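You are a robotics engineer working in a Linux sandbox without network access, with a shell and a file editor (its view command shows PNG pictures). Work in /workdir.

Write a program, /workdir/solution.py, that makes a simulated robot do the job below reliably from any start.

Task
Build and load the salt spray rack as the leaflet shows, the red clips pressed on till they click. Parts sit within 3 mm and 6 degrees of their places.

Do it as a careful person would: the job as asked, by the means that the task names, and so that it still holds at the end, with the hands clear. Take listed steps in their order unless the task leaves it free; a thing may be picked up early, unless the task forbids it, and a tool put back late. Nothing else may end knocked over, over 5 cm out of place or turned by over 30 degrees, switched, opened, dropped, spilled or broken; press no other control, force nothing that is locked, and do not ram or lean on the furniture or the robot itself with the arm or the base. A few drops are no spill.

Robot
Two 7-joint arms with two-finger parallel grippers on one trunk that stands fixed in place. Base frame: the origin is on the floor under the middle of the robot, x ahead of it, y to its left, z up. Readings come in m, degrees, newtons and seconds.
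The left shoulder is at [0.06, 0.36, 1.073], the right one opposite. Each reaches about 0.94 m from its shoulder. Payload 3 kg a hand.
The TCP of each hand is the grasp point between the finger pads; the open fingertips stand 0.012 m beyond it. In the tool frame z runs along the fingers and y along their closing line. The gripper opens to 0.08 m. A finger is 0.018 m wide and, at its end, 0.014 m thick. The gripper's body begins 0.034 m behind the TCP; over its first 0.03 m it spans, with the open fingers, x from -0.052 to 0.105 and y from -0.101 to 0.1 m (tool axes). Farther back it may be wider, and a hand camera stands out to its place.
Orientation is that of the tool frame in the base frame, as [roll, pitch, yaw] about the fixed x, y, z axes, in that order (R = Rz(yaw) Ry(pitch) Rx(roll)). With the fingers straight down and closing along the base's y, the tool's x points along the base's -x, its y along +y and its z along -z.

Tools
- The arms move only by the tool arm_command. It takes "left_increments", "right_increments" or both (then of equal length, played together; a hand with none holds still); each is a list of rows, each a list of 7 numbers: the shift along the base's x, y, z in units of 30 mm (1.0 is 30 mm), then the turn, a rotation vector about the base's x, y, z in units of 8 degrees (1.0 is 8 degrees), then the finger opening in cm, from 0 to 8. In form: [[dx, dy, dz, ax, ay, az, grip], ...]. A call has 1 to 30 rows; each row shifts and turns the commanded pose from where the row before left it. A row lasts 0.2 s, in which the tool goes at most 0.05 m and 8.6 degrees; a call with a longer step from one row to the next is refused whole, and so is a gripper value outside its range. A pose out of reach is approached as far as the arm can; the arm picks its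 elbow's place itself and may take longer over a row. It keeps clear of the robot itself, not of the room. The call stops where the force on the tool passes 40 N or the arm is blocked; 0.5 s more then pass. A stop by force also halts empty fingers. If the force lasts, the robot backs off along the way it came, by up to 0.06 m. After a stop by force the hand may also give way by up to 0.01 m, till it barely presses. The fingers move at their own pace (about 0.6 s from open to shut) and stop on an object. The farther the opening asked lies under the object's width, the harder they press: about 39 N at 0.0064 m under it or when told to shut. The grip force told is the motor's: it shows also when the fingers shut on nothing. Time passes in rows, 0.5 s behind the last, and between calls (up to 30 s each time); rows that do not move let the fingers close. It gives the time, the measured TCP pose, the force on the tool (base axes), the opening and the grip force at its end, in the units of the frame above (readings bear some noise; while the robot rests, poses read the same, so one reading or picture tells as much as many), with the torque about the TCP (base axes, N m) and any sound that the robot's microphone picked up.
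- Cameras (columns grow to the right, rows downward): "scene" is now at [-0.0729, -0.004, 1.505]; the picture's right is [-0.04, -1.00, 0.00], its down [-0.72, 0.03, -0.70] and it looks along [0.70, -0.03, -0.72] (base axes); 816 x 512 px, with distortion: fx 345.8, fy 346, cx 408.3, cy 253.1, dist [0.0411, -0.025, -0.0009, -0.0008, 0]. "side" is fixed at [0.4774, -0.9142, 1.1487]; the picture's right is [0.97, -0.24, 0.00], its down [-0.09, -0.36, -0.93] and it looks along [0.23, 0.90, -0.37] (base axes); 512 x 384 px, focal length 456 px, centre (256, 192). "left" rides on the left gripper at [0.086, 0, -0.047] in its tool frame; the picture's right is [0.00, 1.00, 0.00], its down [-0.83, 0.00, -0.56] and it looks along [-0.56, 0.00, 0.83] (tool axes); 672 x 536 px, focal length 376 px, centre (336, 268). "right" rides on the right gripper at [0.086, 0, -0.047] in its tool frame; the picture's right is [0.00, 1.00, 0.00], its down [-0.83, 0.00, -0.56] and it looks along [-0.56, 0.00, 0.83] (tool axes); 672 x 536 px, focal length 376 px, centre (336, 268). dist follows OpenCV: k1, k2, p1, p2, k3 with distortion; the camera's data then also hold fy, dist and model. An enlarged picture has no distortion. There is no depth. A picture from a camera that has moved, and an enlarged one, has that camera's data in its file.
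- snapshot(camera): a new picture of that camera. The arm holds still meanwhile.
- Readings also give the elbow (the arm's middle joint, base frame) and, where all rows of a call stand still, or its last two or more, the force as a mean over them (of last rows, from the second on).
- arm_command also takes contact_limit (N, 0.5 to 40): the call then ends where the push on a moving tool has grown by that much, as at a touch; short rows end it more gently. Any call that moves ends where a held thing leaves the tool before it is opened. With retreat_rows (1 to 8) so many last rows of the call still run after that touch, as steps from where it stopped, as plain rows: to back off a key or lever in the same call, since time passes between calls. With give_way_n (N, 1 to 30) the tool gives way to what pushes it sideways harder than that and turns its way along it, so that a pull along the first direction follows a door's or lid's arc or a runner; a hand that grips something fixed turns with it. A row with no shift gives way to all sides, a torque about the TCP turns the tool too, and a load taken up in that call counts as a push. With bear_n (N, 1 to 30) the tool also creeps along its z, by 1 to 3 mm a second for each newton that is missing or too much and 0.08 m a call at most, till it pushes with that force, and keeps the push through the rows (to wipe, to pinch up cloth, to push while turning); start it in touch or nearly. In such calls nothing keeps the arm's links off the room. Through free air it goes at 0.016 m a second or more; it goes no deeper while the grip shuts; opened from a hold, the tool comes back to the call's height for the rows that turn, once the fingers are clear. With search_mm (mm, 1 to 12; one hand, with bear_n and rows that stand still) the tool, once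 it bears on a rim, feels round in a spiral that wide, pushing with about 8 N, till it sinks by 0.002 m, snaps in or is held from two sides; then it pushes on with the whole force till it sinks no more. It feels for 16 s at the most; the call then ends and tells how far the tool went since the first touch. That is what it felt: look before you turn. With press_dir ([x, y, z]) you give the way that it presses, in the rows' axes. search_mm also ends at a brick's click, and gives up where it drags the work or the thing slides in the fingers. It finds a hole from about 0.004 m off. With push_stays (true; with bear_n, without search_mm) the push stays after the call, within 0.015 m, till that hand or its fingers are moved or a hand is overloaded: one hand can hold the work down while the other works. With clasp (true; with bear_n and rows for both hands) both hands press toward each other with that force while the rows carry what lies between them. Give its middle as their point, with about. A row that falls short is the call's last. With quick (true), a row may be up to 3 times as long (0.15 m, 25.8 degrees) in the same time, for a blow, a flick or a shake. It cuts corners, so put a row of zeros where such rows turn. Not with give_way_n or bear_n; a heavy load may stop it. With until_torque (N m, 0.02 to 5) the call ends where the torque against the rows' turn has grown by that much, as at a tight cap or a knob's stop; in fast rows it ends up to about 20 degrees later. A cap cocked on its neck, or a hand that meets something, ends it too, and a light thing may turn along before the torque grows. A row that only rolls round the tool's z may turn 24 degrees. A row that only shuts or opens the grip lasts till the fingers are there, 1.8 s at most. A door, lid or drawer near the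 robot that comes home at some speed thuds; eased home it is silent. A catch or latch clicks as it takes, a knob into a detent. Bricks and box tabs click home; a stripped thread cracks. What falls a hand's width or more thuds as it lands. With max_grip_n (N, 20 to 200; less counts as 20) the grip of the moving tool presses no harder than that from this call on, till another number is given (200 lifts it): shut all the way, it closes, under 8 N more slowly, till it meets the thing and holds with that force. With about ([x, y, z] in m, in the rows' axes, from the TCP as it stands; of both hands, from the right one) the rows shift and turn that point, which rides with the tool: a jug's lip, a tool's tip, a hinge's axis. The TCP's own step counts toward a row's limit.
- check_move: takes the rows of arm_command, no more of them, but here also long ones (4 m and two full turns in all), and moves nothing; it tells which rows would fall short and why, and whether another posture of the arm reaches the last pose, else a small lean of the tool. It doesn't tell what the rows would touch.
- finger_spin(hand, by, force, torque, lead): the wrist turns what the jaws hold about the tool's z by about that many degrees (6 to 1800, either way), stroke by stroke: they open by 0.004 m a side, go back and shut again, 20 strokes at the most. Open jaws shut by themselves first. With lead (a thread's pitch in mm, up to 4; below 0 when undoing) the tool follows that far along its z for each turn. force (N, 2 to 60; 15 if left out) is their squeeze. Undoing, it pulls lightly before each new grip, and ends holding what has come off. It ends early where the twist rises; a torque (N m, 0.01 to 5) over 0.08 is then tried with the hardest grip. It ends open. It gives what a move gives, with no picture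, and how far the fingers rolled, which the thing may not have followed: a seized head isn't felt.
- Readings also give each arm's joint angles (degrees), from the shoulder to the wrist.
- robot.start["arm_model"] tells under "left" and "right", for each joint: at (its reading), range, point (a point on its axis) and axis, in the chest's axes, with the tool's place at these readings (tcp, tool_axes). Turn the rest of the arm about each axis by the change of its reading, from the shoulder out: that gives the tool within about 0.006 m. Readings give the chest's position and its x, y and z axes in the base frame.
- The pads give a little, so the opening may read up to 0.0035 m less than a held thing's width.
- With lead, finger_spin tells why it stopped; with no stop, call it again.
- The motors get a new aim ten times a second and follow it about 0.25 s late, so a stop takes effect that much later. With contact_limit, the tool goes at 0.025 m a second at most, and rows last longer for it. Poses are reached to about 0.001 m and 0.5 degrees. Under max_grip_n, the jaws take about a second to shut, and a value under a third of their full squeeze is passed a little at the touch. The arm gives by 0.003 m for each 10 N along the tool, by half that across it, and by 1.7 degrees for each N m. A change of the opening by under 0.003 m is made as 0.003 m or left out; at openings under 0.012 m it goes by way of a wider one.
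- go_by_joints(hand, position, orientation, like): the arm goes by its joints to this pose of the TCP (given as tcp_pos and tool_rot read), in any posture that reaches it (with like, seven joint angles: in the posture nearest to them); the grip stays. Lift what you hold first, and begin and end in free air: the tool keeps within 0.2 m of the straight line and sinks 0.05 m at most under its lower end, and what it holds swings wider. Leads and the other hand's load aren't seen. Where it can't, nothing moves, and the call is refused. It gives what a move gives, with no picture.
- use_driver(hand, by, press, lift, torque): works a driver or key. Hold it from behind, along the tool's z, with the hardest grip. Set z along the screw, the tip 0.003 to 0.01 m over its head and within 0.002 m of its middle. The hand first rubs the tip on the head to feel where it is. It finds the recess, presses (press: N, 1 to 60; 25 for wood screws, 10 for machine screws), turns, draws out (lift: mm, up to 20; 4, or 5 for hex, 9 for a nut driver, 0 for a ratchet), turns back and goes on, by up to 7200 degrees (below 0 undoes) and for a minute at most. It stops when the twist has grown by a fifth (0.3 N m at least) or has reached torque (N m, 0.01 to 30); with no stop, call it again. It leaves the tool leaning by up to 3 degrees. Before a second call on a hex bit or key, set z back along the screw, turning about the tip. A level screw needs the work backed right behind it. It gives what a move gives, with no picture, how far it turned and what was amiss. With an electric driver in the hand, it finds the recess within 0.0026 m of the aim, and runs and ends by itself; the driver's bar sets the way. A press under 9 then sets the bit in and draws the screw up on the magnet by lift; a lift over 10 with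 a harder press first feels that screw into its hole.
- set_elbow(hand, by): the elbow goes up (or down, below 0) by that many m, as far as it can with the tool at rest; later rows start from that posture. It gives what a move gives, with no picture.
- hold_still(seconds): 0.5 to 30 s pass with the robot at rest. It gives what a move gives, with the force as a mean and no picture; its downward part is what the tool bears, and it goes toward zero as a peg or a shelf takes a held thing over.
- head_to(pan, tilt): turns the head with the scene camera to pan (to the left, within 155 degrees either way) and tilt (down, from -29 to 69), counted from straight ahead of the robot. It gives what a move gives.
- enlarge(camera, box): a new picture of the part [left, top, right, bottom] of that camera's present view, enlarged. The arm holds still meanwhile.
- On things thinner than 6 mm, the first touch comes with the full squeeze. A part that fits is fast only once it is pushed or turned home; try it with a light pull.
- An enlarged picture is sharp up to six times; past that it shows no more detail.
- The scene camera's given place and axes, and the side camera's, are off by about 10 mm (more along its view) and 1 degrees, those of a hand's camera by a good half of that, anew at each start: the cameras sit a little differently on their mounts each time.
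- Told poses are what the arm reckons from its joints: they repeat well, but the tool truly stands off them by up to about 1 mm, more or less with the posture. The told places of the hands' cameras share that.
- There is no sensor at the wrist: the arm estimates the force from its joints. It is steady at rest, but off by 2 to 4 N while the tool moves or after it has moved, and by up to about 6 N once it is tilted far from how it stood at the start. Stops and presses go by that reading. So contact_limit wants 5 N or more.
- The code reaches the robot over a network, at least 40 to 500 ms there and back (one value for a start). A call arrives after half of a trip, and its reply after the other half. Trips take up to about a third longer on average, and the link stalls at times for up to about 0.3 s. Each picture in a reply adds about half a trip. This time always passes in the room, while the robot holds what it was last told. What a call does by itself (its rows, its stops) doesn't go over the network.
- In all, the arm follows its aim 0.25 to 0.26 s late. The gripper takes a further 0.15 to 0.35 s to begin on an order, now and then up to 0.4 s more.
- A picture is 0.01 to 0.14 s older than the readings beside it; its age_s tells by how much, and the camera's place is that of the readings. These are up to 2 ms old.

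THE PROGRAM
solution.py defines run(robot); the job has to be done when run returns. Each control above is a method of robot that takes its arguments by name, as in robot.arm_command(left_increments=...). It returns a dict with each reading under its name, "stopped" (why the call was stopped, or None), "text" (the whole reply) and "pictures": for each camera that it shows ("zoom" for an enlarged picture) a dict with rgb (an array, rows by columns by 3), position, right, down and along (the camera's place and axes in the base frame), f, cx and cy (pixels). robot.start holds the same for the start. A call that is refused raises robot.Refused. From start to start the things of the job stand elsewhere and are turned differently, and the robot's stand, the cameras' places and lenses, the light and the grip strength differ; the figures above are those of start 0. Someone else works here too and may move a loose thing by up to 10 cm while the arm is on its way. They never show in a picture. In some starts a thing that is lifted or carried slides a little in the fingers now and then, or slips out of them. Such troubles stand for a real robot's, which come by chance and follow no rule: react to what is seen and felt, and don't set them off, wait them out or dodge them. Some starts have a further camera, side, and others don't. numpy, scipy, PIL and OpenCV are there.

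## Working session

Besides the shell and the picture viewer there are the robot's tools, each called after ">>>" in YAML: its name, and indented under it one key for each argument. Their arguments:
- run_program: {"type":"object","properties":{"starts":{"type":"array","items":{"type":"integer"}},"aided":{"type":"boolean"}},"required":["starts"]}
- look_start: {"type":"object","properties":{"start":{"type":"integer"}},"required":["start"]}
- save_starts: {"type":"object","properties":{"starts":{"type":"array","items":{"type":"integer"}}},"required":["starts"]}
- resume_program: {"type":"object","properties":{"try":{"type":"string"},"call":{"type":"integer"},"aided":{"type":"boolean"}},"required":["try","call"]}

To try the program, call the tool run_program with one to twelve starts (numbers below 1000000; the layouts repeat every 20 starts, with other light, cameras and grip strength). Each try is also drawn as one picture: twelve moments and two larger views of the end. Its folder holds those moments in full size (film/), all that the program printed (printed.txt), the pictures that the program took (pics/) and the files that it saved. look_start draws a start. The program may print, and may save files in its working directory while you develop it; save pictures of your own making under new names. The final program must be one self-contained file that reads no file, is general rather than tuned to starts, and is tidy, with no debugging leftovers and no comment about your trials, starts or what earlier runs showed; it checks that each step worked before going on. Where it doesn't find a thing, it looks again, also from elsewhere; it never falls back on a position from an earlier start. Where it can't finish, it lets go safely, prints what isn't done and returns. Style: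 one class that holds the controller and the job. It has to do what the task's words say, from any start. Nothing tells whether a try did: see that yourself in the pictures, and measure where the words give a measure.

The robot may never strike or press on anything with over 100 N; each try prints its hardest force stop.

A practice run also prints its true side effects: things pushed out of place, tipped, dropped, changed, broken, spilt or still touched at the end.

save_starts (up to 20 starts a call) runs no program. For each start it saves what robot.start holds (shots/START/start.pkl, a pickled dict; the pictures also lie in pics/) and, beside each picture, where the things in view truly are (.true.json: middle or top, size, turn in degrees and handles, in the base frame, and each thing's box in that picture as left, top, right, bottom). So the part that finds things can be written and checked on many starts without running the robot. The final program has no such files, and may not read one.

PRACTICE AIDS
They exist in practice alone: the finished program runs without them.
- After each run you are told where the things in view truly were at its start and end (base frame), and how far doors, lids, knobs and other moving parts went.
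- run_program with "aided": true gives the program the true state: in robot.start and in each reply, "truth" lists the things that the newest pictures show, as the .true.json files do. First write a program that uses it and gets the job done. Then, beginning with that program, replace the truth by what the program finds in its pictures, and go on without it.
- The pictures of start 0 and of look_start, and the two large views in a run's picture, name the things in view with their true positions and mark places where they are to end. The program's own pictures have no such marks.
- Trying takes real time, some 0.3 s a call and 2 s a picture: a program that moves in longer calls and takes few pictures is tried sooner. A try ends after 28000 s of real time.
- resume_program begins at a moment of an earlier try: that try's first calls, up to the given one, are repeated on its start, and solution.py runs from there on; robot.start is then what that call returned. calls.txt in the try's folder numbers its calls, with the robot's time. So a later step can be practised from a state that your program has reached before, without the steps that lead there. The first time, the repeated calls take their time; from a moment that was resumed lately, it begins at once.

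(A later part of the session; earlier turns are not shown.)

```bash
cd /workdir && cat src/a_geom.py src/b_shapes.py
```

```text
"""Builds and loads the salt spray rack as its leaflet shows.

Every part is known by its shape. The hand cameras find each part and measure its pose by fitting
the shape's edges to the pictures. A planner picks the hand and the grip that can take the part
from where it lies to its place; where no single grip can, it puts the part down in between.
"""
from contextlib import suppress
from itertools import chain, islice, product
from types import SimpleNamespace as Record

import cv2
import numpy as np
from scipy import ndimage
from scipy.optimize import linear_sum_assignment
from scipy.spatial import ConvexHull
from scipy.spatial.transform import Rotation

MM = 0.001
DEG = np.pi / 180
X, Y, Z = np.eye(3)
HANDS = ("left", "right")
RANDOM = np.random.default_rng(0)


# ---------------------------------------------------------------------------------------------
# Poses: 4 x 4 matrices, single or stacked
# ---------------------------------------------------------------------------------------------

def pose(at=(0, 0, 0), axes=np.eye(3)):
    at, axes = np.asarray(at, float), np.asarray(axes, float)
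    out = np.zeros(np.broadcast_shapes(at.shape[:-1], axes.shape[:-2]) + (4, 4))
    out[..., :3, :3], out[..., :3, 3], out[..., 3, 3] = axes, at, 1
    return out


def turn(axis, degrees):
    """The pose turned about an axis through the origin."""
    spin = np.asarray(axis) * np.asarray(degrees)[..., None] * DEG
    return pose(axes=Rotation.from_rotvec(spin.reshape(-1, 3)).as_matrix().reshape(*spin.shape, 3))


def inverse(a):
    back = np.swapaxes(a[..., :3, :3], -1, -2)
    return pose(-(back @ a[..., :3, 3:])[..., 0], back)


def carry(a, points):
    """Points of a pose's own frame, in the outer frame."""
    points = np.asarray(points, float)
    shift = a[..., :3, 3] if points.ndim == 1 else a[..., None, :3, 3]
    return points @ np.swapaxes(a[..., :3, :3], -1, -2) + shift


def nudged(a, step):
    """A pose shifted by step[:3] and turned about its origin by step[3:], in the outer axes."""
    return pose(a[:3, 3] + step[:3], (Rotation.from_rotvec(step[3:]) * Rotation.from_matrix(a[:3, :3])).as_matrix())


def between(a, b):
    """The step that nudges pose a into pose b."""
    spin = Rotation.from_matrix(b[..., :3, :3] @ np.swapaxes(a[..., :3, :3], -1, -2)).as_rotvec()
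    return np.concatenate([b[..., :3, 3] - a[..., :3, 3], spin], -1)


def norm(v):
    return np.linalg.norm(v, axis=-1)


def unit(v):
    return v / np.maximum(norm(v), 1e-12)[..., None]


# ---------------------------------------------------------------------------------------------
# Shapes: unions of convex pieces, given in mm
# ---------------------------------------------------------------------------------------------

def box(x, y, z):
    """Corners of a box; each side is a (low, high) pair, or one size about zero."""
    sides = [(-s / 2, s / 2) if np.isscalar(s) else s for s in (x, y, z)]
    return np.array(list(product(*sides)), float)


def lathe(profile, sides=32, at=(0, 0)):
    """Corners of a body turned about z from (radius, z) pairs."""
    a = (np.arange(sides) + 0.0) * 2 * np.pi / sides
    return np.array([(at[0] + r * c, at[1] + r * s, z) for r, z in profile
                     for c, s in zip(np.cos(a), np.sin(a))])


def outline(corners, facing):
    """A closed line drawn on a face: the rim of a hole or of a label."""
    corners = np.asarray(corners, float) * MM
    return [(a, b, facing, facing) for a, b in zip(corners, np.roll(corners, -1, 0))]


def convex_piece(corners):
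    points = np.asarray(corners, float) * MM
    hull = ConvexHull(points)
    edges = []
    for i, face in enumerate(hull.simplices):
        for k, j in enumerate(hull.neighbors[i]):
            n1, n2 = hull.equations[i, :3], hull.equations[j, :3]
            if i < j and n1 @ n2 < 0.9999:
                edges.append((*points[np.delete(face, k)], n1, n2))
    planes = np.unique(hull.equations.round(7), axis=0)
    return Record(normals=planes[:, :3], offsets=planes[:, 3], edges=edges, faces=points[hull.simplices],
                  low=points.min(0), high=points.max(0))


def depth_outside(pieces, points, reach):
    """How far points lie outside some convex pieces (below zero: inside), up to reach."""
    out = np.full(len(points), reach)
    for piece in pieces:
        near = np.flatnonzero(((points > piece.low - reach) & (points < piece.high + reach)).all(1))
        out[near] = np.minimum(out[near], (points[near] @ piece.normals.T + piece.offsets).max(1))
    return out


def edge_points(lines, pieces, step):
    """Points along those lines that are not buried in some pieces, with the faces beside them."""
    rows = []
    for a, b, n1, n2 in lines:
        count = max(1, round(norm(b - a) / (step * MM)))
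        rows += [(a + (b - a) * (i + 0.5) / count, unit(b - a), n1, n2) for i in range(count)]
    at, along, n1, n2 = np.array(rows).transpose(1, 0, 2)
    bend = (n1 * n2).sum(1)
    across = unit(n1 - bend[:, None] * n2), unit(n2 - bend[:, None] * n1)
    probes = n1 - across[1], n2 - across[0], n1 + across[1], n2 + across[0]
    bare = np.all([depth_outside(pieces, at + 0.1 * MM * p, MM) > 0 for p in probes], 0)
    return Record(at=at[bare], along=along[bare], n1=n1[bare], n2=n2[bare],
                  sharp=((bend < 0.85) | (bend > 0.99995))[bare])


def shape(solids, lines=(), step=2):
    """A shape with its convex pieces, points along its edges and points on its skin."""
    pieces = [convex_piece(s) for s in solids]
    edges = edge_points([e for p in pieces for e in p.edges] + list(lines), pieces, step)
    faces = np.concatenate([p.faces for p in pieces])
    area = norm(np.cross(faces[:, 1] - faces[:, 0], faces[:, 2] - faces[:, 0])) / 2
    random = np.random.default_rng(0)
    chosen = random.choice(len(faces), 600, p=area / area.sum())
    skin = np.einsum("nk,nkd->nd", random.dirichlet((1, 1, 1), len(chosen)), faces[chosen])
    skin = skin[depth_outside(pieces, skin, MM) > -0.01 * MM]
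    corners = np.concatenate(solids) * MM
    return Record(pieces=pieces, edges=edges, skin=skin, corners=corners[ConvexHull(corners).vertices],
                  low=corners.min(0), high=corners.max(0), step=step * MM)


def lowest(form, where):
    return carry(where, form.corners)[..., 2].min(-1)


def middle_of(thing):
    return carry(thing.pose, (thing.shape.low + thing.shape.high) / 2)


def gaps(points, things, reach):
    """How far each point stays from the nearest of some things, up to reach."""
    flat = points.reshape(-1, 3)
    out = np.full(len(flat), reach)
    for thing in things:
        ends = carry(thing.pose, thing.shape.corners)
        near = np.flatnonzero(((flat > ends.min(0) - reach) & (flat < ends.max(0) + reach)).all(1))
        if len(near):
            local = carry(inverse(thing.pose), flat[near])
            out[near] = np.minimum(out[near], depth_outside(thing.shape.pieces, local, reach))
    return out.reshape(points.shape[:-1])


def hidden(points, eye, things, grow):
    """Which points have one of the things, grown a little, between them and the eye."""
    out = np.zeros(len(points), bool)
    for thing in things:
        back = inverse(thing.pose)
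        local, origin = carry(back, points), carry(back, eye)
        rays = unit(local - origin)
        for piece in thing.shape.pieces:
            middle = (piece.low + piece.high) / 2 - origin
            radius = norm(piece.high - piece.low) / 2 + 2 * abs(grow)
            near = np.flatnonzero(~out & (middle @ middle - (rays @ middle) ** 2 < radius ** 2))
            if len(near):
                a = local[near] @ piece.normals.T + piece.offsets - grow
                b = piece.normals @ origin + piece.offsets - grow
                t = a / np.where(a == b, 1e-12, a - b)
                enter, leave = np.where(a >= b, t, 0).max(1), np.where(a < b, t, 1).min(1)
                out[near] = enter < leave
    return out


# ---------------------------------------------------------------------------------------------
# The things of the job. Each part's origin is its lowest point on its axis when it is in place.
# ---------------------------------------------------------------------------------------------

def socket(length, width, depth, wall, lead, where):
    """The four walls of a slot that runs along x; their tops slope down to both sides."""
    section = [(0, -8), (0, depth), (lead, depth + lead), (wall - lead, depth + lead), (wall, depth), (wall, -8)]
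    walls = []
    for s in (-1, 1):
        walls.append([(e * (length / 2 + wall), s * (width / 2 + d), z) for d, z in section for e in (-1, 1)])
        walls.append([(s * (length / 2 + d), e * (width / 2 + lead), z) for d, z in section for e in (-1, 1)])
    return [carry(where, np.array(w) * MM) / MM for w in walls]


def flat_rectangle(x, y, z):
    return [(x[0], y[0], z), (x[1], y[0], z), (x[1], y[1], z), (x[0], y[1], z)]


def at_mm(x, y, z):
    return pose(np.array([x, y, z]) * MM)


PLATE = 14
CHEEK_SEATS = [at_mm(28, y, PLATE) for y in (85, -85)]
PANEL_SLOT = at_mm(-70, -55, PLATE) @ turn(Y, 20) @ at_mm(0, 0, 4)
PANEL_SEAT = PANEL_SLOT @ at_mm(-0.15, 0, 0) @ turn(Y, 1.5)
COLLECTOR_SEAT = at_mm(-60, 70, PLATE)
NOTCH, HOLE_PITCH = 26, 50

BASE = shape([box(180, 230, (0, PLATE)), lathe([(20.5, PLATE), (20.5, PLATE + 15)], at=(-60, 70))]
             + [w for seat in CHEEK_SEATS for w in socket(90.8, 8.8, 15, 7.2, 2, seat)]
             + socket(50.8, 2.6, 15, 4.6, 1.3, PANEL_SLOT @ turn(Z, 90)),
             outline(lathe([(16.5, PLATE + 15)], at=(-60, 70)), Z)
             + [line for y in (-50, 0, 50)
                for line in outline(flat_rectangle((-32, -20), (y - 20, y + 20), PLATE + 1), Z)], step=4)

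FRAME_BOARD = shape([box(260, 220, (0, 8))]
                    + [box((-117, -13), (y - 11, y + 11), (8, 21)) for y in (20, 85)]
                    + [box((x - 5, x + 5), (-100, -30), (8, 22)) for x in (-100, -40)]
                    + [box((22, 126), (y - 5, y + 5), (8, 18)) for y in (-55, 55)], step=4)

HOLDERS = [(x, y) for x in (-95, -35) for y in (-70, 0, 70)] + [(90, 0)]
SPECIMEN_BOARD = shape([box(260, 220, (0, 8)), box((28, 42), (-100, -36), (8, 24))]
                       + [lathe([(14, 8), (14, 32)], 20, at) for at in HOLDERS],
                       [line for at in HOLDERS for line in outline(lathe([(6.2, 32)], 12, at), Z)], step=4)


def upright_slab(section, thickness):
    return np.array([(x, y, z) for x, z in section for y in (-thickness / 2, thickness / 2)])


CHEEK = shape([box(90, 8, (0, 63)),
               upright_slab([(-17.5, 0), (17.5, 0), (17.5, 73), (15.5, 75), (-15.5, 75), (-17.5, 73)], 8)]
              + [upright_slab([(34.5 * s, 0), (45 * s, 0), (45 * s, 75), (36.5 * s, 75), (34.5 * s, 73)], 8)
                 for s in (-1, 1)])

BAR = shape([box(26, 160, (0, 12)), box(16, 200, (0, 12)), box(26, (90, 100), (0, 12)), box(26, (-100, -90), (0, 12))],
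            [line for y in (-HOLE_PITCH, 0, HOLE_PITCH) for z, facing in ((12, Z), (0, -Z))
             for line in outline(lathe([(6.7, z)], 18, (0, y)), facing)])

CLIP = shape([box(85.6, 15.6, (9.2, 19.8)), box(22, (4.3, 7.8), (0, 10)), box(22, (-7.8, -4.3), (0, 10))], step=1.5)

BOLT = shape([lathe([(4.8, 0), (5.9, 1.5), (5.9, 46)], 24), lathe([(10.39, 45), (10.39, 51.6), (9.4, 52.5)], 6)],
             step=1.5)

PANEL = shape([box(2, 50, (0, 70))])

COLLECTOR = shape([lathe([(16, 0), (16, 60)])], outline(lathe([(12.4, 60)]), Z))

FUNNEL = shape([lathe([(5, 0), (5, 26)], 24), lathe([(5, 25), (28, 53), (28, 63)])], outline(lathe([(26.5, 63)]), Z))

LEAFLET = shape([carry(turn(Y, 30), box((0, 4), 420, (3, 302))), box((0, 195), 420, (0, 3))], step=10)
TUB = shape([box(300, y, (0, 76)) for y in ((104, 108), (-108, -104))]
            + [box(x, 216, (0, 76)) for x in ((146, 150), (-150, -146))]
            + [lathe([(90, 70), (40, 140)], 16)], step=10)
RAG = shape([lathe([(85, 0), (75, 35), (40, 65)], 16)], step=10)

# The gripper in its tool frame. A finger is given for a shut gripper, on the side of +y.
FINGER = shape([box(18, (0, 14.5), (-6, 12)),
                np.r_[box(18, (8, 16), (-6, -6)), box(21, (11, 27), (-36, -21))]], step=4)
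PALM = shape([box(43, 205, (-105, -34)), box((-52, -20), 36, (-84, -42)), box((72, 112), 32, (-86, -45)),
              np.r_[box((20, 20), 12, (-98, -84)), box((80, 80), 12, (-78, -64))],
              lathe([(46, -295), (46, -100)], 12), box(110, 175, (-148, -105))], step=10)
CAMERA = at_mm(85.8, 0, -47.5) @ turn(Y, -34.2) @ turn(Z, 90)
DOWN = turn(Y, 180)

# Edges of the wide open fingers' pads, which a hand's camera sees in every picture.
PAD_LINES = [((8.7, 0, -5), (8.7, 0, -0.5)), ((8.7, 1, -6), (8.7, 8.4, -6)), ((8.7, 9.4, -5), (8.7, 9.4, 7)),
             ((7.7, 1.5, 10), (7.7, 12, 10)), ((-8.7, 1, -6), (-8.7, 7.5, -6)), ((8.7, 14.5, -5), (8.7, 14.5, 7)),
             ((-8.7, 0, -5), (-8.7, 0, -0.5)), ((7.7, 8.5, -6), (-7.7, 8.5, -6))]
OPEN_PADS = Record(pieces=[], edges=edge_points(
    [(*(np.add(ends, 40 * Y) * (1, side, 1) * MM), X, X) for ends in PAD_LINES for side in (-1, 1)], [], 1))


def finger_poses(opening):
    return [turn(Z, a) @ pose(Y * opening / 2) for a in (0, 180)]
```

```bash
cd /workdir && cat src/c_vision.py src/d_arm.py src/e_relief.py
```

```text
# ---------------------------------------------------------------------------------------------
# Pictures: fitting the edges of a shape
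# ---------------------------------------------------------------------------------------------

def make_view(picture, lens):
    """A picture with its camera's pose and the strength of its edges in every direction."""
    axes = np.array([picture["right"], picture["down"], picture["along"]]).T
    told = pose(picture["position"], Rotation.from_matrix(axes).as_matrix())
    rgb = cv2.GaussianBlur(picture["rgb"].astype(np.float32), (0, 0), 1.0)
    light = np.log(rgb + 40)
    gx, gy = (cv2.Sobel(light, cv2.CV_32F, *d, scale=1 / 8) for d in ((1, 0), (0, 1)))
    slant = np.dstack([(gx * gx - gy * gy).sum(2), 2 * (gx * gy).sum(2)])
    noise = np.sqrt(np.percentile(norm(slant[::3, ::3]), 40))
    return Record(rgb=rgb, slant=slant, faint=max(0.008, 3 * noise), fingers=[],
                  told=told, lens=lens, sway=Record(pose=np.eye(4)), camera=told @ lens.pose, f=picture["f"],
                  centre=np.array([picture["cx"], picture["cy"]]) - 0.5, size=np.array(rgb.shape[1::-1]))


def project(view, points):
    """Pixels and depths of points."""
    local = (points - view.camera[:3, 3]) @ view.camera[:3, :3]
    depth = np.maximum(local[..., 2], 0.01)
    return local[..., :2] / depth[..., None] * view.f + view.centre, depth


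def in_frame(view, pixels, border=3):
    return ((pixels > border) & (pixels < view.size - 1 - border)).all(-1)


def sample(image, pixels):
    """Values of an image at a two-dimensional array of pixels; zero outside."""
    return cv2.remap(image, pixels.astype(np.float32), None, cv2.INTER_LINEAR)


def pick(image, pixels):
    """Values of an image at any array of pixels; zero outside."""
    flat = pixels.reshape(-1, 2)
    values = sample(image, np.resize(flat, (len(flat) // 2000 + 1, 2000, 2)))
    return values.reshape(-1, *image.shape[2:])[:len(flat)].reshape(pixels.shape[:-1] + image.shape[2:])


def seen_edges(view, form, where, others=()):
    """The points on the edges of a shape that a view shows, with their normals in the picture."""
    edges, eye = form.edges, view.camera[:3, 3]
    sight = unit(carry(inverse(where), eye) - edges.at)
    c1, c2 = (sight * edges.n1).sum(1), (sight * edges.n2).sum(1)
    rim = c1 * c2 < 0
    keep = np.flatnonzero((rim | edges.sharp & (np.maximum(c1, c2) > 0.15))
                          & (np.abs((sight * edges.along).sum(1)) < 0.95))
    points = carry(where, edges.at[keep])
    show = in_frame(view, project(view, points)[0])
    show &= ~hidden(points, eye, [Record(shape=form, pose=where)], -0.03 * MM)
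    show &= ~hidden(points, eye, others, 0.3 * MM) & ~hidden(points, eye, view.fingers, 1.2 * MM)
    keep, points = keep[show], points[show]
    pixels, depth = project(view, points)
    along = unit(project(view, points + 0.1 * MM * edges.along[keep] @ where[:3, :3].T)[0] - pixels)
    return Record(at=edges.at[keep], pixels=pixels, normal=along[:, ::-1] * (1, -1),
                  scale=view.f / depth, rim=rim[keep])


def find_edges(view, seen, reach):
    """For each point, the strongest edges across it within reach: offsets in pixels, and trust."""
    span = int(np.clip(reach * seen.scale.mean(), 4, 90))
    steps = np.arange(-span, span + 1)
    nx, ny = seen.normal.T[:, :, None]
    line = seen.pixels[:, None] + steps[:, None] * seen.normal[:, None]
    side = (seen.normal[:, ::-1] * (1, -1))[:, None]
    slant = np.mean([sample(view.slant, line + k * side) for k in (-2, 0, 2)], 0)
    power = np.sqrt(np.maximum(slant[..., 0] * (nx * nx - ny * ny) + slant[..., 1] * 2 * nx * ny, 0))
    before, here, after = power[:, :-2], power[:, 1:-1], power[:, 2:]
    peaks = np.where((here >= before) & (here > after) & (here > view.faint), here, 0)
    best = np.argsort(-peaks, 1)[:, :5]
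    before, here, after, peaks = (np.take_along_axis(a, best, 1) for a in (before, here, after, peaks))
    offsets = steps[1:-1][best] + (after - before) / np.maximum(4 * here - 2 * before - 2 * after, 1e-9)
    return np.where(peaks > 0, offsets, 1e3), peaks / (peaks + 4 * view.faint)


def edge_terms(view, seen, found, where, blur):
    """Residuals of a shape's edge points, their weights, and how they follow a shift of the points."""
    offsets, trust = found
    points = carry(where, seen.at)
    pixels, depth = project(view, points)
    misses = offsets - ((pixels - seen.pixels) * seen.normal).sum(1)[:, None]
    sigma = np.maximum(blur * seen.scale, 0.8)
    votes = trust * np.exp(-0.5 * (misses / sigma[:, None]) ** 2)
    best = votes.argmax(1)[:, None]
    miss, vote = (np.take_along_axis(a, best, 1)[:, 0] for a in (misses, votes))
    pull = np.c_[seen.normal * view.f, -((pixels - view.centre) * seen.normal).sum(1)] / depth[:, None]
    return points, miss, vote / (votes.sum(1) + 0.15) / sigma ** 2, pull @ view.camera[:3, :3].T


def fit(views, form, start, reach, others=(), slack=None, about=None):
    """The pose near start at which a shape's edges best meet those of the views.

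    slack holds the expected errors of start, as a shift and a turn in the frame about, or in its
    own. Returns the pose and the share of the visible edges that the pictures confirm."""
    slack = np.repeat([2 * reach, 0.3], 3) if slack is None else np.asarray(slack)
    about, lever = start if about is None else about, np.eye(6)
    lever[:3, 3:] = np.cross(np.eye(3), start[:3, 3] - about[:3, 3])
    hold = np.kron(np.eye(2), about[:3, :3].T) @ lever / slack[:, None]
    where = start
    while True:
        looks = [(v, seen_edges(v, form, where, others)) for v in views]
        looks = [(v, s, find_edges(v, s, reach)) for v, s in looks if len(s.at) > 5]
        if not looks:
            return start, 0.0
        for blur in reach * np.array([0.6, 0.5, 0.4, 0.3, 0.25]):
            matrix, vector = hold.T @ hold, hold.T @ hold @ between(where, start)
            for view, seen, found in looks:
                points, miss, weight, pull = edge_terms(view, seen, found, where, blur)
                slope = np.c_[pull, np.cross(points - where[:3, 3], pull)]
                weight = weight * min(1, 40 / len(weight))
                matrix += slope.T @ (slope * weight[:, None])
                vector += slope.T @ (miss * weight)
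            where = nudged(where, np.linalg.solve(matrix, vector))
        if reach < 1.5 * MM:
            return where, support(views, form, where, others)
        reach *= 0.55


def support(views, form, where, others=()):
    """The share of a shape's visible edges that have an edge of the picture right beside them."""
    hits, count = 0, 0
    for view in views:
        seen = seen_edges(view, form, where, others)
        if len(seen.at) > 5:
            offsets, _ = find_edges(view, seen, 1.5 * MM)
            weight = np.where(seen.rim, 1, 0.4)
            hits += weight @ (np.abs(offsets).min(1) < np.maximum(0.7 * MM * seen.scale, 1.2))
            count += weight.sum()
    return hits / (count + 10)


def adjust(views, things, reaches, pad_views=()):
    """Moves some level things, the cameras on their mounts and each single view a little,
    till the things' edges meet those of the views and the pads' edges those of the pad views."""
    pads = Record(shape=OPEN_PADS, pose=np.eye(4))
    pairs = [(v, t, [o for o in things if o is not t]) for v, t in product(views, things)
             if norm(v.told[:3, 3] - t.pose[:3, 3]) < 0.6] + [(v, pads, []) for v in pad_views]
    unknowns = {id(t): (t, t.pose, (0.05, 0.05, 0.01, 1e-4, 1e-4, 0.3)) for t in things}
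    for view in views:
        unknowns[id(view.lens)] = view.lens, np.eye(4), np.repeat([6 * MM, 0.7 * DEG], 3)
        unknowns[id(view.sway)] = view.sway, np.eye(4), np.repeat([0.6 * MM, 0.1 * DEG], 3)
    slots = {key: 6 * i + np.arange(6) for i, key in enumerate(unknowns)}
    hold = np.concatenate([slack for _, _, slack in unknowns.values()]) ** -2
    for reach in np.array(reaches) * MM:
        looks = [(v, t, seen_edges(v, t.shape, t.pose, others)) for v, t, others in pairs]
        looks = [(v, t, s, find_edges(v, s, reach)) for v, t, s in looks if len(s.at) > 5]
        for blur in reach * np.array([0.6, 0.45, 0.35, 0.25]):
            matrix = np.diag(hold)
            vector = hold * np.concatenate([between(u.pose, start) for u, start, _ in unknowns.values()])
            for view, thing, seen, found in looks:
                points, miss, weight, pull = edge_terms(view, seen, found, thing.pose, blur / (4 if thing is pads else 1))
                by_thing = np.c_[pull, np.cross(points - thing.pose[:3, 3], pull)]
                by_camera = -np.c_[pull @ view.told[:3, :3], np.cross(points - view.camera[:3, 3], pull) @ view.told[:3, :3]]
                moved = [(u, s) for u, s in ((thing, by_thing), (view.lens, by_camera), (view.sway, by_camera)) if id(u) in slots]
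                columns, slope = np.concatenate([slots[id(u)] for u, _ in moved]), np.hstack([s for _, s in moved])
                weight = weight * min(1, 40 / len(weight))
                matrix[np.ix_(columns, columns)] += slope.T @ (slope * weight[:, None])
                vector[columns] += slope.T @ (miss * weight)
            for (unknown, _, _), step in zip(unknowns.values(), np.linalg.solve(matrix, vector).reshape(-1, 6)):
                unknown.pose = nudged(unknown.pose, step)
            for view in [*views, *pad_views]:
                view.camera = view.told @ view.lens.pose @ view.sway.pose


def pad_view(views):
    """What one camera's views with the fingers wide open have in common, in the tool's frame.
    Shifts the camera on its mount to where the pads fit it best."""
    lens = views[0].lens
    view = Record(**{**vars(views[0]), "slant": np.median([v.slant for v in views], 0), "fingers": [],
                     "told": CAMERA, "camera": CAMERA @ lens.pose, "sway": Record(pose=np.eye(4))})
    seen = seen_edges(view, OPEN_PADS, np.eye(4))
    shifts = np.mgrid[-5:5:0.4, -3:3:0.3, -6:6:0.4].reshape(3, -1).T * MM
    nx, ny = seen.normal[::2].T
    slant = pick(view.slant, project(view, seen.at[::2] - shifts[:, None])[0])
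    power = np.sqrt(np.maximum(slant[..., 0] * (nx * nx - ny * ny) + slant[..., 1] * 2 * nx * ny, 0))
    lens.pose = pose(shifts[(power / (power + 0.05)).mean(1).argmax()] @ CAMERA[:3, :3]) @ lens.pose
    for each in [view, *views]:
        each.camera = each.told @ lens.pose @ each.sway.pose
    return view


# ---------------------------------------------------------------------------------------------
# The arms' joints
# ---------------------------------------------------------------------------------------------

def make_arm(model, chest):
    axes = unit(np.array(model["axis"]) @ chest[:3, :3].T)
    tool = chest @ pose(model["tcp"], Rotation.from_matrix(np.array(model["tool_axes"]).T).as_matrix())
    low, high = np.array(model["range"]).T * DEG
    return Record(axes=axes, points=carry(chest, model["point"]), tool=tool, low=low, high=high,
                  at=np.array(model["at"]) * DEG, twist_sign=-np.sign(axes[6] @ tool[:3, 2]))


def forward(arm, joints):
    """Tool poses, and the points and axes of the joints, for a stack of joint angles."""
    spin, shift = np.tile(np.eye(3), (len(joints), 1, 1)), np.zeros((len(joints), 3))
    points, axes = [], []
    for axis, point, angle in zip(arm.axes, arm.points, (joints - arm.at).T[:, :, None, None]):
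        points.append(spin @ point + shift)
        axes.append(spin @ axis)
        k = np.cross(np.eye(3), axis)
        spin = spin @ (np.eye(3) + np.sin(angle) * k + (1 - np.cos(angle)) * (k @ k))
        shift = points[-1] - spin @ point
    return pose(shift, spin) @ arm.tool, np.stack(points, 1), np.stack(axes, 1)


def solve_arm(arm, tools):
    """Joint angles with the elbow up for a stack of tool poses, and how strained each posture is
    (infinite where the pose is out of reach)."""
    easy = np.array([0, 25, 0, 100, 0, 55, 0]) * DEG
    care = np.array([0, 0, 0.5, 0, 0.15, 0, 0])
    middle = (arm.low[6] + arm.high[6]) / 2
    joints = np.tile(easy, (len(tools), 1))
    joints[:, 6] = arm.twist_sign * lean_and_twist(tools)[1]
    low = np.r_[arm.low[:3], 27 * DEG, arm.low[4:6], -99]
    high = np.r_[arm.high[:6], 99]
    for i in range(16):
        now, points, axes = forward(arm, joints)
        error = between(now, tools) * [1, 1, 1, 0.3, 0.3, 0.3]
        slope = np.concatenate([np.cross(axes, now[:, None, :3, 3] - points), 0.3 * axes], 2)
        drift = care * (easy - joints) * (i < 11)
        square = np.swapaxes(slope, 1, 2) @ slope + np.eye(6) * (0.002 if i < 5 else 0.0001)
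        rest = error - np.einsum("nj,njk->nk", drift, slope)
        step = drift + (slope @ np.linalg.solve(square, rest[..., None]))[..., 0]
        joints = np.clip(joints + step / np.maximum(1, np.abs(step).max(1) / 0.5)[:, None], low, high)
    joints[:, 6] = (joints[:, 6] - middle + np.pi) % (2 * np.pi) + middle - np.pi
    room = np.minimum(joints - arm.low, arm.high - joints) / DEG
    elbow, wrist = joints[:, 3] / DEG, joints[:, 5] / DEG
    strain = (np.maximum(0, 30 - room.min(1)) / 15) ** 2 + (np.maximum(0, 60 - elbow) / 15) ** 2 \
        + (np.maximum(0, wrist - 110) / 20) ** 2 + (joints[:, 2] / DEG / 40) ** 2 + (joints[:, 4] / DEG / 70) ** 2
    return joints, np.where((norm(error) < MM) & (room.min(1) > 6) & (elbow > 33) & (wrist < 150), strain, np.inf)


def lean_and_twist(tools):
    """A tool's orientation as a turn about the vertical, followed by a lean from straight down."""
    fingers = tools[..., :3, 2]
    lean = unit(np.cross(-Z, fingers)) * np.arccos(np.clip(-fingers[..., 2:], -1, 1))
    level = Rotation.from_rotvec(-lean).as_matrix() @ tools[..., :3, :3]
    return lean, np.arctan2(-level[..., 1, 0], -level[..., 0, 0])


def tool_pose(at, lean, twist):
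    return pose(at, Rotation.from_rotvec(lean).as_matrix()) @ turn(Z, twist / DEG) @ DOWN


# ---------------------------------------------------------------------------------------------
# Room to move: the bench as a map of heights, in cells of 1 mm
# ---------------------------------------------------------------------------------------------

MAP_CORNER, MAP_SIZE = np.array([0.3, -0.8]), np.array([1000, 1600])


def height_map(things, bench):
    heights = np.full(MAP_SIZE, bench, np.float32)
    for thing in things:
        for piece in thing.shape.pieces:
            ends = (carry(thing.pose, piece.faces.reshape(-1, 3))[:, :2] - MAP_CORNER) / MM
            low, high = np.clip([ends.min(0), ends.max(0) + 2], 0, MAP_SIZE).astype(int)
            x, y = np.ix_(*(MAP_CORNER[k] + np.arange(low[k], high[k]) * MM for k in (0, 1)))
            normals = piece.normals @ thing.pose[:3, :3].T
            top, bottom = np.inf, -np.inf
            for (a, b, c), offset in zip(normals, piece.offsets - normals @ thing.pose[:3, 3]):
                z = -(a * x + b * y + offset) / (c if abs(c) > 1e-6 else 1e-6)
                top, bottom = (np.minimum(top, z), bottom) if c >= -1e-6 else (top, np.maximum(bottom, z))
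            patch = heights[low[0]:high[0], low[1]:high[1]]
            np.maximum(patch, np.where(top >= bottom, top, bench), out=patch, casting="unsafe")
    return heights


def widened(heights, mm):
    """The map with everything on it grown sideways."""
    corner = round(mm * 0.29)
    square, diamond = 2 * (mm - 2 * corner) + 1, cv2.getStructuringElement(cv2.MORPH_CROSS, (3, 3))
    heights = cv2.dilate(heights, np.ones((square, square), np.uint8))
    return cv2.dilate(heights, diamond, iterations=2 * corner) if corner else heights


def ground(heights, points):
    cells = np.clip(np.rint((points[..., :2] - MAP_CORNER) / MM).astype(int), 0, MAP_SIZE - 1)
    return heights[cells[..., 0], cells[..., 1]]


def headroom(heights, points):
    """How far each set of points could sink before it meets something."""
    return (points[..., 2] - ground(heights, points)).min(-1)


def sparse(points, spacing):
    """One of the points from each cube of a grid."""
    return points[np.unique(np.rint(points / spacing), axis=0, return_index=True)[1]]


FINGER_POINTS = np.r_[box(18, (0, 14.5), (12, -6)) * MM, sparse(FINGER.edges.at, 6 * MM)]
PALM_POINTS = np.r_[PALM.corners, sparse(np.r_[PALM.edges.at, PALM.skin], 22 * MM)]
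JOINT_POINTS = lathe([(60, 0), (48, -36), (25, -55)], 10) * MM


def finger_points(openings):
    points = FINGER_POINTS + np.multiply.outer(openings, Y / 2)[..., None, :]
    return np.concatenate([points, points * (1, -1, 1)], -2)


def wrist_points(arm, joints):
    """Points on the underside of the wrist and of the forearm next to it."""
    points = forward(arm, joints)[1]
    middles = np.stack([points[:, 5], 0.75 * points[:, 5] + 0.25 * points[:, 3]], 1)
    return (middles[:, :, None] + JOINT_POINTS).reshape(len(joints), 2 * len(JOINT_POINTS), 3)
```

```bash
cd /workdir && cat src/f_search.py src/g_kinds.py
```

```text
# ---------------------------------------------------------------------------------------------
# Searching pictures for a thing whose pose is not known
# ---------------------------------------------------------------------------------------------

# Hue and its leeway in degrees, then the ranges of strength and of lightness against the grey base.
COLOURS = dict(red=(-8, 25, (0.3, 9), (-9, 9)), orange=(-48, 17, (0.6, 9), (-9, 9)),
               yellow=(-80, 13, (0.45, 9), (-9, 9)), wood=(-56, 22, (0.2, 0.6), (-9, 9)),
               blue=(128, 40, (0.15, 9), (-9, 9)), green=(-148, 35, (0.18, 9), (-9, 9)),
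               grey=(0, 999, (-1, 0.17), (-0.6, 9)), white=(0, 999, (-1, 0.19), (0.2, 9)),
               black=(0, 999, (-1, 0.33), (-9, -0.5)), cream=(-45, 35, (0.02, 0.22), (-0.5, 9)),
               mirror=(-56, 130, (-1, 0.6), (-1.1, 9)))
LEVEL = np.array([1, 1, 0, 0, 0, 1])


def tint(view, colour):
    """How well each pixel of a view shows a colour, from 0 to 1."""
    r, g, b = (np.log(view.rgb + 12) - np.log(view.lens.grey + 12).astype(np.float32)).transpose(2, 0, 1)
    hue, leeway, strength, lightness = COLOURS[colour]
    off = np.abs((np.arctan2(b - g, r - g) / DEG - hue + 180) % 360 - 180)
    s, light = np.hypot(r - g, b - g), np.maximum(np.maximum(r, g), b)
    margins = (leeway - off) / 8, (s - strength[0]) / 0.08, (strength[1] - s) / 0.08, \
        (light - lightness[0]) / 0.2, (lightness[1] - light) / 0.2
    return np.clip(np.min(margins, 0) + 0.5, 0, 1).astype(np.float32)


def cover(view, things, grow):
    """The pixels in which a view shows some things, grown by a few."""
    mask = np.zeros(view.rgb.shape[:2], np.uint8)
    for thing in things:
        for piece in thing.shape.pieces:
            pixels = project(view, carry(thing.pose, piece.faces.reshape(-1, 3)))[0]
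            cv2.fillConvexPoly(mask, cv2.convexHull(np.rint(pixels).astype(np.int32)), 1)
    return cv2.dilate(mask, np.ones((2 * grow + 1,) * 2, np.uint8))


def without(view, things):
    """A view with the edges of some known things wiped out."""
    mask = np.zeros(view.rgb.shape[:2], np.uint8)
    for thing in things:
        seen = seen_edges(view, thing.shape, thing.pose, [t for t in things if t is not thing])
        half = seen.normal[:, ::-1] * (1, -1) * (thing.shape.step / 2 * seen.scale)[:, None]
        cv2.polylines(mask, np.rint(np.stack([seen.pixels - half, seen.pixels + half], 1)).astype(np.int32), False, 1, 4)
    return Record(**{**vars(view), "slant": view.slant * (1 - mask)[..., None]})


def clues(view, colour, known, blur):
    """What a view shows beside some known things: a colour, the run of its edges, their nearness."""
    lines = view.slant / (norm(view.slant)[..., None] + (2.5 * view.faint) ** 2)
    near = cv2.dilate(norm(lines), np.ones((8 * blur + 3,) * 2, np.uint8))
    layers = np.dstack([tint(view, colour), 1.6 * blur * cv2.GaussianBlur(lines, (0, 0), 1.5 * blur), near])
    free = 1 - (cover(view, view.fingers, 10) | cover(view, known, 1)).astype(np.float32)
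    return Record(view=view, layers=layers * free[..., None], free=free)


def likeness(evidence, form, poses):
    """How well each of many poses of a shape agrees with the views in its colour and in its edges."""
    edges = form.edges
    some = np.random.default_rng(0).permutation(len(edges.at))[:260]
    at, along, n1, n2, sharp = (a[some] for a in (edges.at, edges.along, edges.n1, edges.n2, edges.sharp))
    points, ahead, skin = carry(poses, at), carry(poses, at + 0.1 * MM * along), carry(poses, form.skin[:40])
    sums = np.zeros((4, len(poses)))
    for clue in evidence:
        pixels = project(clue.view, skin)[0]
        sums[:2] += pick(clue.layers, pixels)[..., 0].sum(1), pick(clue.free, pixels).sum(1)
        eye = carry(inverse(poses), clue.view.camera[:3, 3])
        c1, c2 = eye @ n1.T - (at * n1).sum(1), eye @ n2.T - (at * n2).sum(1)
        shown = np.nonzero((c1 * c2 < 0) | sharp & (np.minimum(c1, c2) > 0))
        pixels = project(clue.view, points[shown])[0]
        dx, dy = unit(project(clue.view, ahead[shown])[0] - pixels).T
        weight, seen = np.where(c1[shown] * c2[shown] < 0, 1, 0.4), pick(clue.layers, pixels)
        agree = np.minimum(seen[:, 1] * (dy * dy - dx * dx) - seen[:, 2] * 2 * dx * dy, 1.2)
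        sums[2:] += [np.bincount(shown[0], weight * a, len(poses)) for a in (agree, pick(clue.free, pixels))]
    return sums[0] / (sums[1] + 20), sums[2] / (sums[3] + 20)


def heat_map(evidence, grid):
    """How well the views agree on the colour, with edges near, at the points of a grid."""
    votes, voters = 0, 0
    for clue in evidence:
        pixels = project(clue.view, grid)[0]
        votes += pick(clue.layers[..., 0] * clue.layers[..., 3], pixels)
        voters += pick(clue.free, pixels)
    return ndimage.gaussian_filter((votes / (voters + 0.7)) ** 4, 0.7)


def best_guess(evidence, kind, spot, bench):
    """The likeliest pose of a kind of thing that takes in a spot, bred from random ones."""
    form, count = kind.shape, 1200
    free = LEVEL if kind.fixture else np.ones(6)
    size, middle = norm(form.high - form.low), (form.high + form.low) / 2
    flips = pose(middle) @ (turn(Z, [90, 180, 270]) if kind.fixture else turn(np.eye(3), 180)) @ pose(-middle)
    lean = RANDOM.normal(0, 20, count) * (RANDOM.random(count) < 0.3) * free[3]
    poses = turn(Z, RANDOM.uniform(0, 360, count)) @ turn(X, lean) @ turn(Z, RANDOM.uniform(0, 360, count)) \
        @ kind.rests[RANDOM.integers(len(kind.rests), size=count)]
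    inside = form.skin[RANDOM.integers(len(form.skin), size=count)]
    poses = pose(spot + RANDOM.normal(0, 3 * MM, (count, 3))) @ poses @ pose(-inside)
    height = lowest(form, poses) - bench
    poses[:, 2, 3] += np.clip(height, 0, 0.1 * free[2]) * (RANDOM.random(count) < 0.7) - height
    for spread in (0.12, 0.08, 0.06, 0.04, 0.03, 0.02, 0.01):
        best = poses[np.argsort(-np.add(*likeness(evidence, form, poses)))[:20]]
        steps = RANDOM.normal(0, spread, (200, 6)) * free * np.r_[0.3 * (form.high - form.low) + 0.3 * size, 2, 2, 2]
        steps *= RANDOM.random((200, 6)) < 0.45
        moves = pose(middle + steps[:, :3], Rotation.from_rotvec(steps[:, 3:]).as_matrix()) @ pose(-middle)
        poses = np.concatenate([best, np.repeat(best, 10, 0) @ moves, *(best[:6, None] @ flips)])
        poses[:, 2, 3] += np.maximum(0, bench - lowest(form, poses))
    return poses[np.add(*likeness(evidence, form, poses)).argmax()]


def standing_guesses(evidence, form, grid):
    """The likeliest of the places of a grid for a round thing that stands upright."""
    heat = sum(heat_map(evidence, grid + share * form.high[2] * Z) for share in (0.5, 0.95))
    spots = grid.reshape(-1, 3)[np.argsort(-heat.ravel())[:1500]]
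    scores = np.add(*likeness(evidence, form, pose(spots)))
    for _ in range(4):
        best = spots[scores.argmax()]
        scores[norm(spots - best) < 0.015] = -1
        yield pose(best)


def levelled(kind, where):
    """A part's pose, tipped into the nearest of the ways it can lie, on the same ground."""
    ups = (kind.rests[:, None] @ kind.twins)[..., 2, :3].reshape(-1, 3) @ where[:3, :3].T
    up, middle = ups[ups[:, 2].argmax()], carry(where, (kind.shape.low + kind.shape.high) / 2)
    tipped = pose(middle) @ turn(unit(np.cross(up, Z)), np.arccos(min(up[2], 1)) / DEG) @ pose(-middle) @ where
    return pose(Z * (lowest(kind.shape, where) - lowest(kind.shape, tipped))) @ tipped


def polish(views, kind, guess, others):
    """Fits a part from a guess, and from the poses that it is easily mistaken for. Returns the
    best pose and its support."""
    first = fit(views, kind.shape, guess, 3 * MM, others)
    starts = [levelled(kind, first[0]), *(first[0] @ other for other in kind.lookalikes)]
    fits = [first] + [fit(views, kind.shape, s, 3 * MM, others) for s in starts if norm(between(s, first[0])) > 0.004]
    return max(fits, key=lambda f: f[1] + 0.02 * f[0][2, 2])


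def settled(kind, where, heights):
    """A part's pose, put exactly flat on the ground under it if it nearly lies so."""
    flat = levelled(kind, where)
    points = carry(flat, kind.shape.edges.at)
    flat[2, 3] -= headroom(heights, points[points[:, 2] < points[:, 2].min() + 0.5 * MM])
    apart = norm(carry(flat, kind.shape.corners) - carry(where, kind.shape.corners)).max()
    return flat if apart < 2.5 * MM else where


# ---------------------------------------------------------------------------------------------
# Kinds of things: how they look, how they can lie, how they can be held, and where they belong
# ---------------------------------------------------------------------------------------------

PAD = pose(3 * MM * Z)
UPRIGHT = np.eye(4)[None]


def pinches(closing, toward, width, spots, leans, cost=0):
    """Grips that close along one axis of a part and come from another, leaning by some degrees.
    The pads' foremost corner gets to one of the spots. Each is a tool pose, a width and a cost."""
    square = pose(axes=np.array([np.cross(closing, toward), closing, toward]).T)
    return [(pose((np.array(spot) - toward * 9 * (np.cos(lean * DEG) + abs(np.sin(lean * DEG)))) * MM)
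             @ square @ turn(Y, lean) @ inverse(PAD), width * MM, cost) for spot in spots for lean in leans]


def half_turns(height):
    return np.r_[UPRIGHT, at_mm(0, 0, height / 2) @ turn(np.eye(3), 180) @ at_mm(0, 0, -height / 2)]


def fixture(name, form, colour, sure, blocks_view=True):
    """A thing that stays where it is. sure: the likeness from which on a find is not in doubt."""
    return Record(name=name, shape=form, colour=colour, count=1, rests=UPRIGHT, fixture=True, sure=sure,
                  blocks_view=blocks_view)


def part(name, form, colour, count, twins, grips, rests, depth, host=None, drop=1.5, squeeze=200,
         gives=((0, 0),), lookalikes=()):
    """twins: the turns that leave it looking the same. rests: the ways it can lie, each with the
    cost of putting it down so. depth: how far it goes into its seat. host: the kind of part that
    the seat is in. drop: how far it may slide down there by itself. squeeze: the hardest grip it
    takes. gives: by how many degrees a grip may be rolled and swung, as the part yields to it."""
    tools, widths, costs = map(np.array, zip(*grips))
    return Record(name=name, shape=form, colour=colour, count=count, fixture=False, blocks_view=True,
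                  twins=twins, grips=Record(tools=tools, widths=widths, costs=costs),
                  rests=np.array([r for r, _ in rests]), rest_costs=[c for _, c in rests],
                  depth=depth * MM, host=host, drop=drop * MM, squeeze=squeeze,
                  gives=np.array(gives), lookalikes=lookalikes)


def bolt(finish, colour):
    on_shank = [grip for x, y, _ in np.swapaxes(turn(Z, range(0, 60, 10))[:, :3, :3], 1, 2)
                for grip in pinches(y, x, 11.8, [4.5 * x + 29 * Z], range(-60, 61, 10), 2)]
    return part(finish + " bolt", BOLT, colour, 2, turn(Z, np.arange(0, 360, 60)),
                pinches(Y, -Z, 18, [(0, 0, 42)], range(-50, 51, 5)) + on_shank,
                [(np.eye(4), 6), (turn(X, 86), 1), (turn(X, 180), np.inf)], 45, BARS, drop=34,
                gives=[give for give in YIELDS if not give[0]])


TENS = range(-60, 61, 10)
YIELDS = list(product((0, -4, 4, -8, 8, -12, 12), (0, -15, 15, -30, 30, -45, 45)))
TWOFOLD, ROUND = turn(Z, [0, 180]), turn(Z, np.arange(0, 360, 15))

RACK_BASE = fixture("base", BASE, "grey", 1, blocks_view=False)
BOARDS = [fixture("specimen board", SPECIMEN_BOARD, "wood", 1.33, blocks_view=False),
          fixture("frame board", FRAME_BOARD, "wood", 1.13, blocks_view=False)]
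CLUTTER = [fixture("leaflet", LEAFLET, "cream", 1.26), fixture("tub", TUB, "cream", 1.03),
           fixture("rag", RAG, "yellow", 0.9)]

CHEEKS = part("cheek", CHEEK, "blue", 2, TWOFOLD,
              pinches(Y, -Z, 8, [(0, 0, 46)], TENS) + pinches(Y, -Z, 8, [(-30, 0, 40), (30, 0, 40)], TENS, 1),
              [(np.eye(4), 3), (turn(X, 90), np.inf)], 17, lookalikes=[at_mm(0, 0, 6), at_mm(0, 0, -6)])
BARS = part("bar", BAR, "white", 2, half_turns(12),
            [grip for y in (0, -25, 25, -45, 45, -68, 68, -94, 94)
             for grip in pinches(X, -Z, 26, [(0, y, 1.5)], range(-50, 51, 10), (y / 45) ** 2 + 8 * (abs(y) > 80))],
            [(np.eye(4), 0), (turn(Y, 90), np.inf)], 12, CHEEKS, drop=5,
            gives=YIELDS + [(side * roll, 0) for roll in (18, 24, 30) for side in (-1, 1)],
            lookalikes=[at_mm(0, y, 0) for y in (-20, -10, 10, 20)])
CLIPS = part("clip", CLIP, "red", 2, TWOFOLD,
             pinches(Y, -Z, 15.6, [(0, 0, 4)], range(-60, 61, 5))
             + pinches(Y, -Z, 15.6, [(-8, 0, 4), (8, 0, 4)], (-45, -40, 40, 45), 0.5)
             + pinches(Y, -Z, 15.6, [(-27, 0, 10.5), (27, 0, 10.5)], TENS, 5)
             + pinches(Y, Z, 15.6, [(x, 0, 18.3) for x in (-27, 0, 27)], TENS)
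             + pinches(Y, Z, 15.6, [(0, 0, 12), (0, 0, 7)], (-20, 0, 20), 2)
             + [grip for closing in (Z, -Z) for y, cost in ((6.3, 0), (1, 2))
                for grip in pinches(closing, Y, 10.6, [(-27, y, 14.5), (27, y, 14.5)], TENS, cost)],
             [(np.eye(4), 1), (turn(X, 90), 0), (turn(X, 180), 0), (turn(Y, 90), 2)], 9.2, CHEEKS, gives=YIELDS)
ZINC, YELLOW, BLACK = bolt("zinc", "grey"), bolt("yellow", "yellow"), bolt("black", "black")
PANELS = part("panel", PANEL, "mirror", 1, half_turns(70), pinches(Y, -Z, 50, [(0, 0, 47)], TENS),
              [(np.eye(4), np.inf), (turn(Y, 90), np.inf)], 16.3, squeeze=20)
COLLECTORS = part("collector", COLLECTOR, "cream", 1, ROUND, pinches(Y, -Z, 32, [(0, 0, 37)], range(-130, 131, 10)),
                  [(np.eye(4), 0), (turn(X, 90), 4)], 15, squeeze=20, lookalikes=[half_turns(60)[1]])
FUNNELS = part("funnel", FUNNEL, "orange", 1, ROUND, pinches(Y, -Z, 56, [(0, 0, 47)], range(-130, 131, 10)),
               [(np.eye(4), 4), (turn(X, 67), 2), (turn(X, 180), np.inf)], 34.7, COLLECTORS, squeeze=20)
FRAME_PARTS = [CHEEKS, BARS, CLIPS]
PARTS = FRAME_PARTS + [FUNNELS, PANELS, COLLECTORS, YELLOW, BLACK, ZINC]

# The leaflet's steps: for each, the kinds of part and their seats on the base.
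BAR_SEATS = [at_mm(28 + x, 0, PLATE + 63) for x in (NOTCH, -NOTCH)]
STEPS = [[(CHEEKS, seat) for seat in CHEEK_SEATS[::-1]],
         [(BARS, seat) for seat in BAR_SEATS],
         [(CLIPS, seat @ at_mm(0, 0, 75 - 9.2)) for seat in CHEEK_SEATS[::-1]],
         [(kind, seat @ at_mm(0, y * HOLE_PITCH, 12 - 45))
          for seat in BAR_SEATS for kind, y in ((ZINC, 1), (YELLOW, 0), (BLACK, -1))],
         [(PANELS, PANEL_SEAT)],
         [(COLLECTORS, COLLECTOR_SEAT)],
         [(FUNNELS, COLLECTOR_SEAT @ at_mm(0, 0, 60 - 34.7))]]

# Where the boards keep their parts.
HOMES = [(CHEEKS, FRAME_BOARD, at_mm(-65, y, 8)) for y in (20, 85)] + [(PANELS, SPECIMEN_BOARD, at_mm(35, -68, 8))]
```

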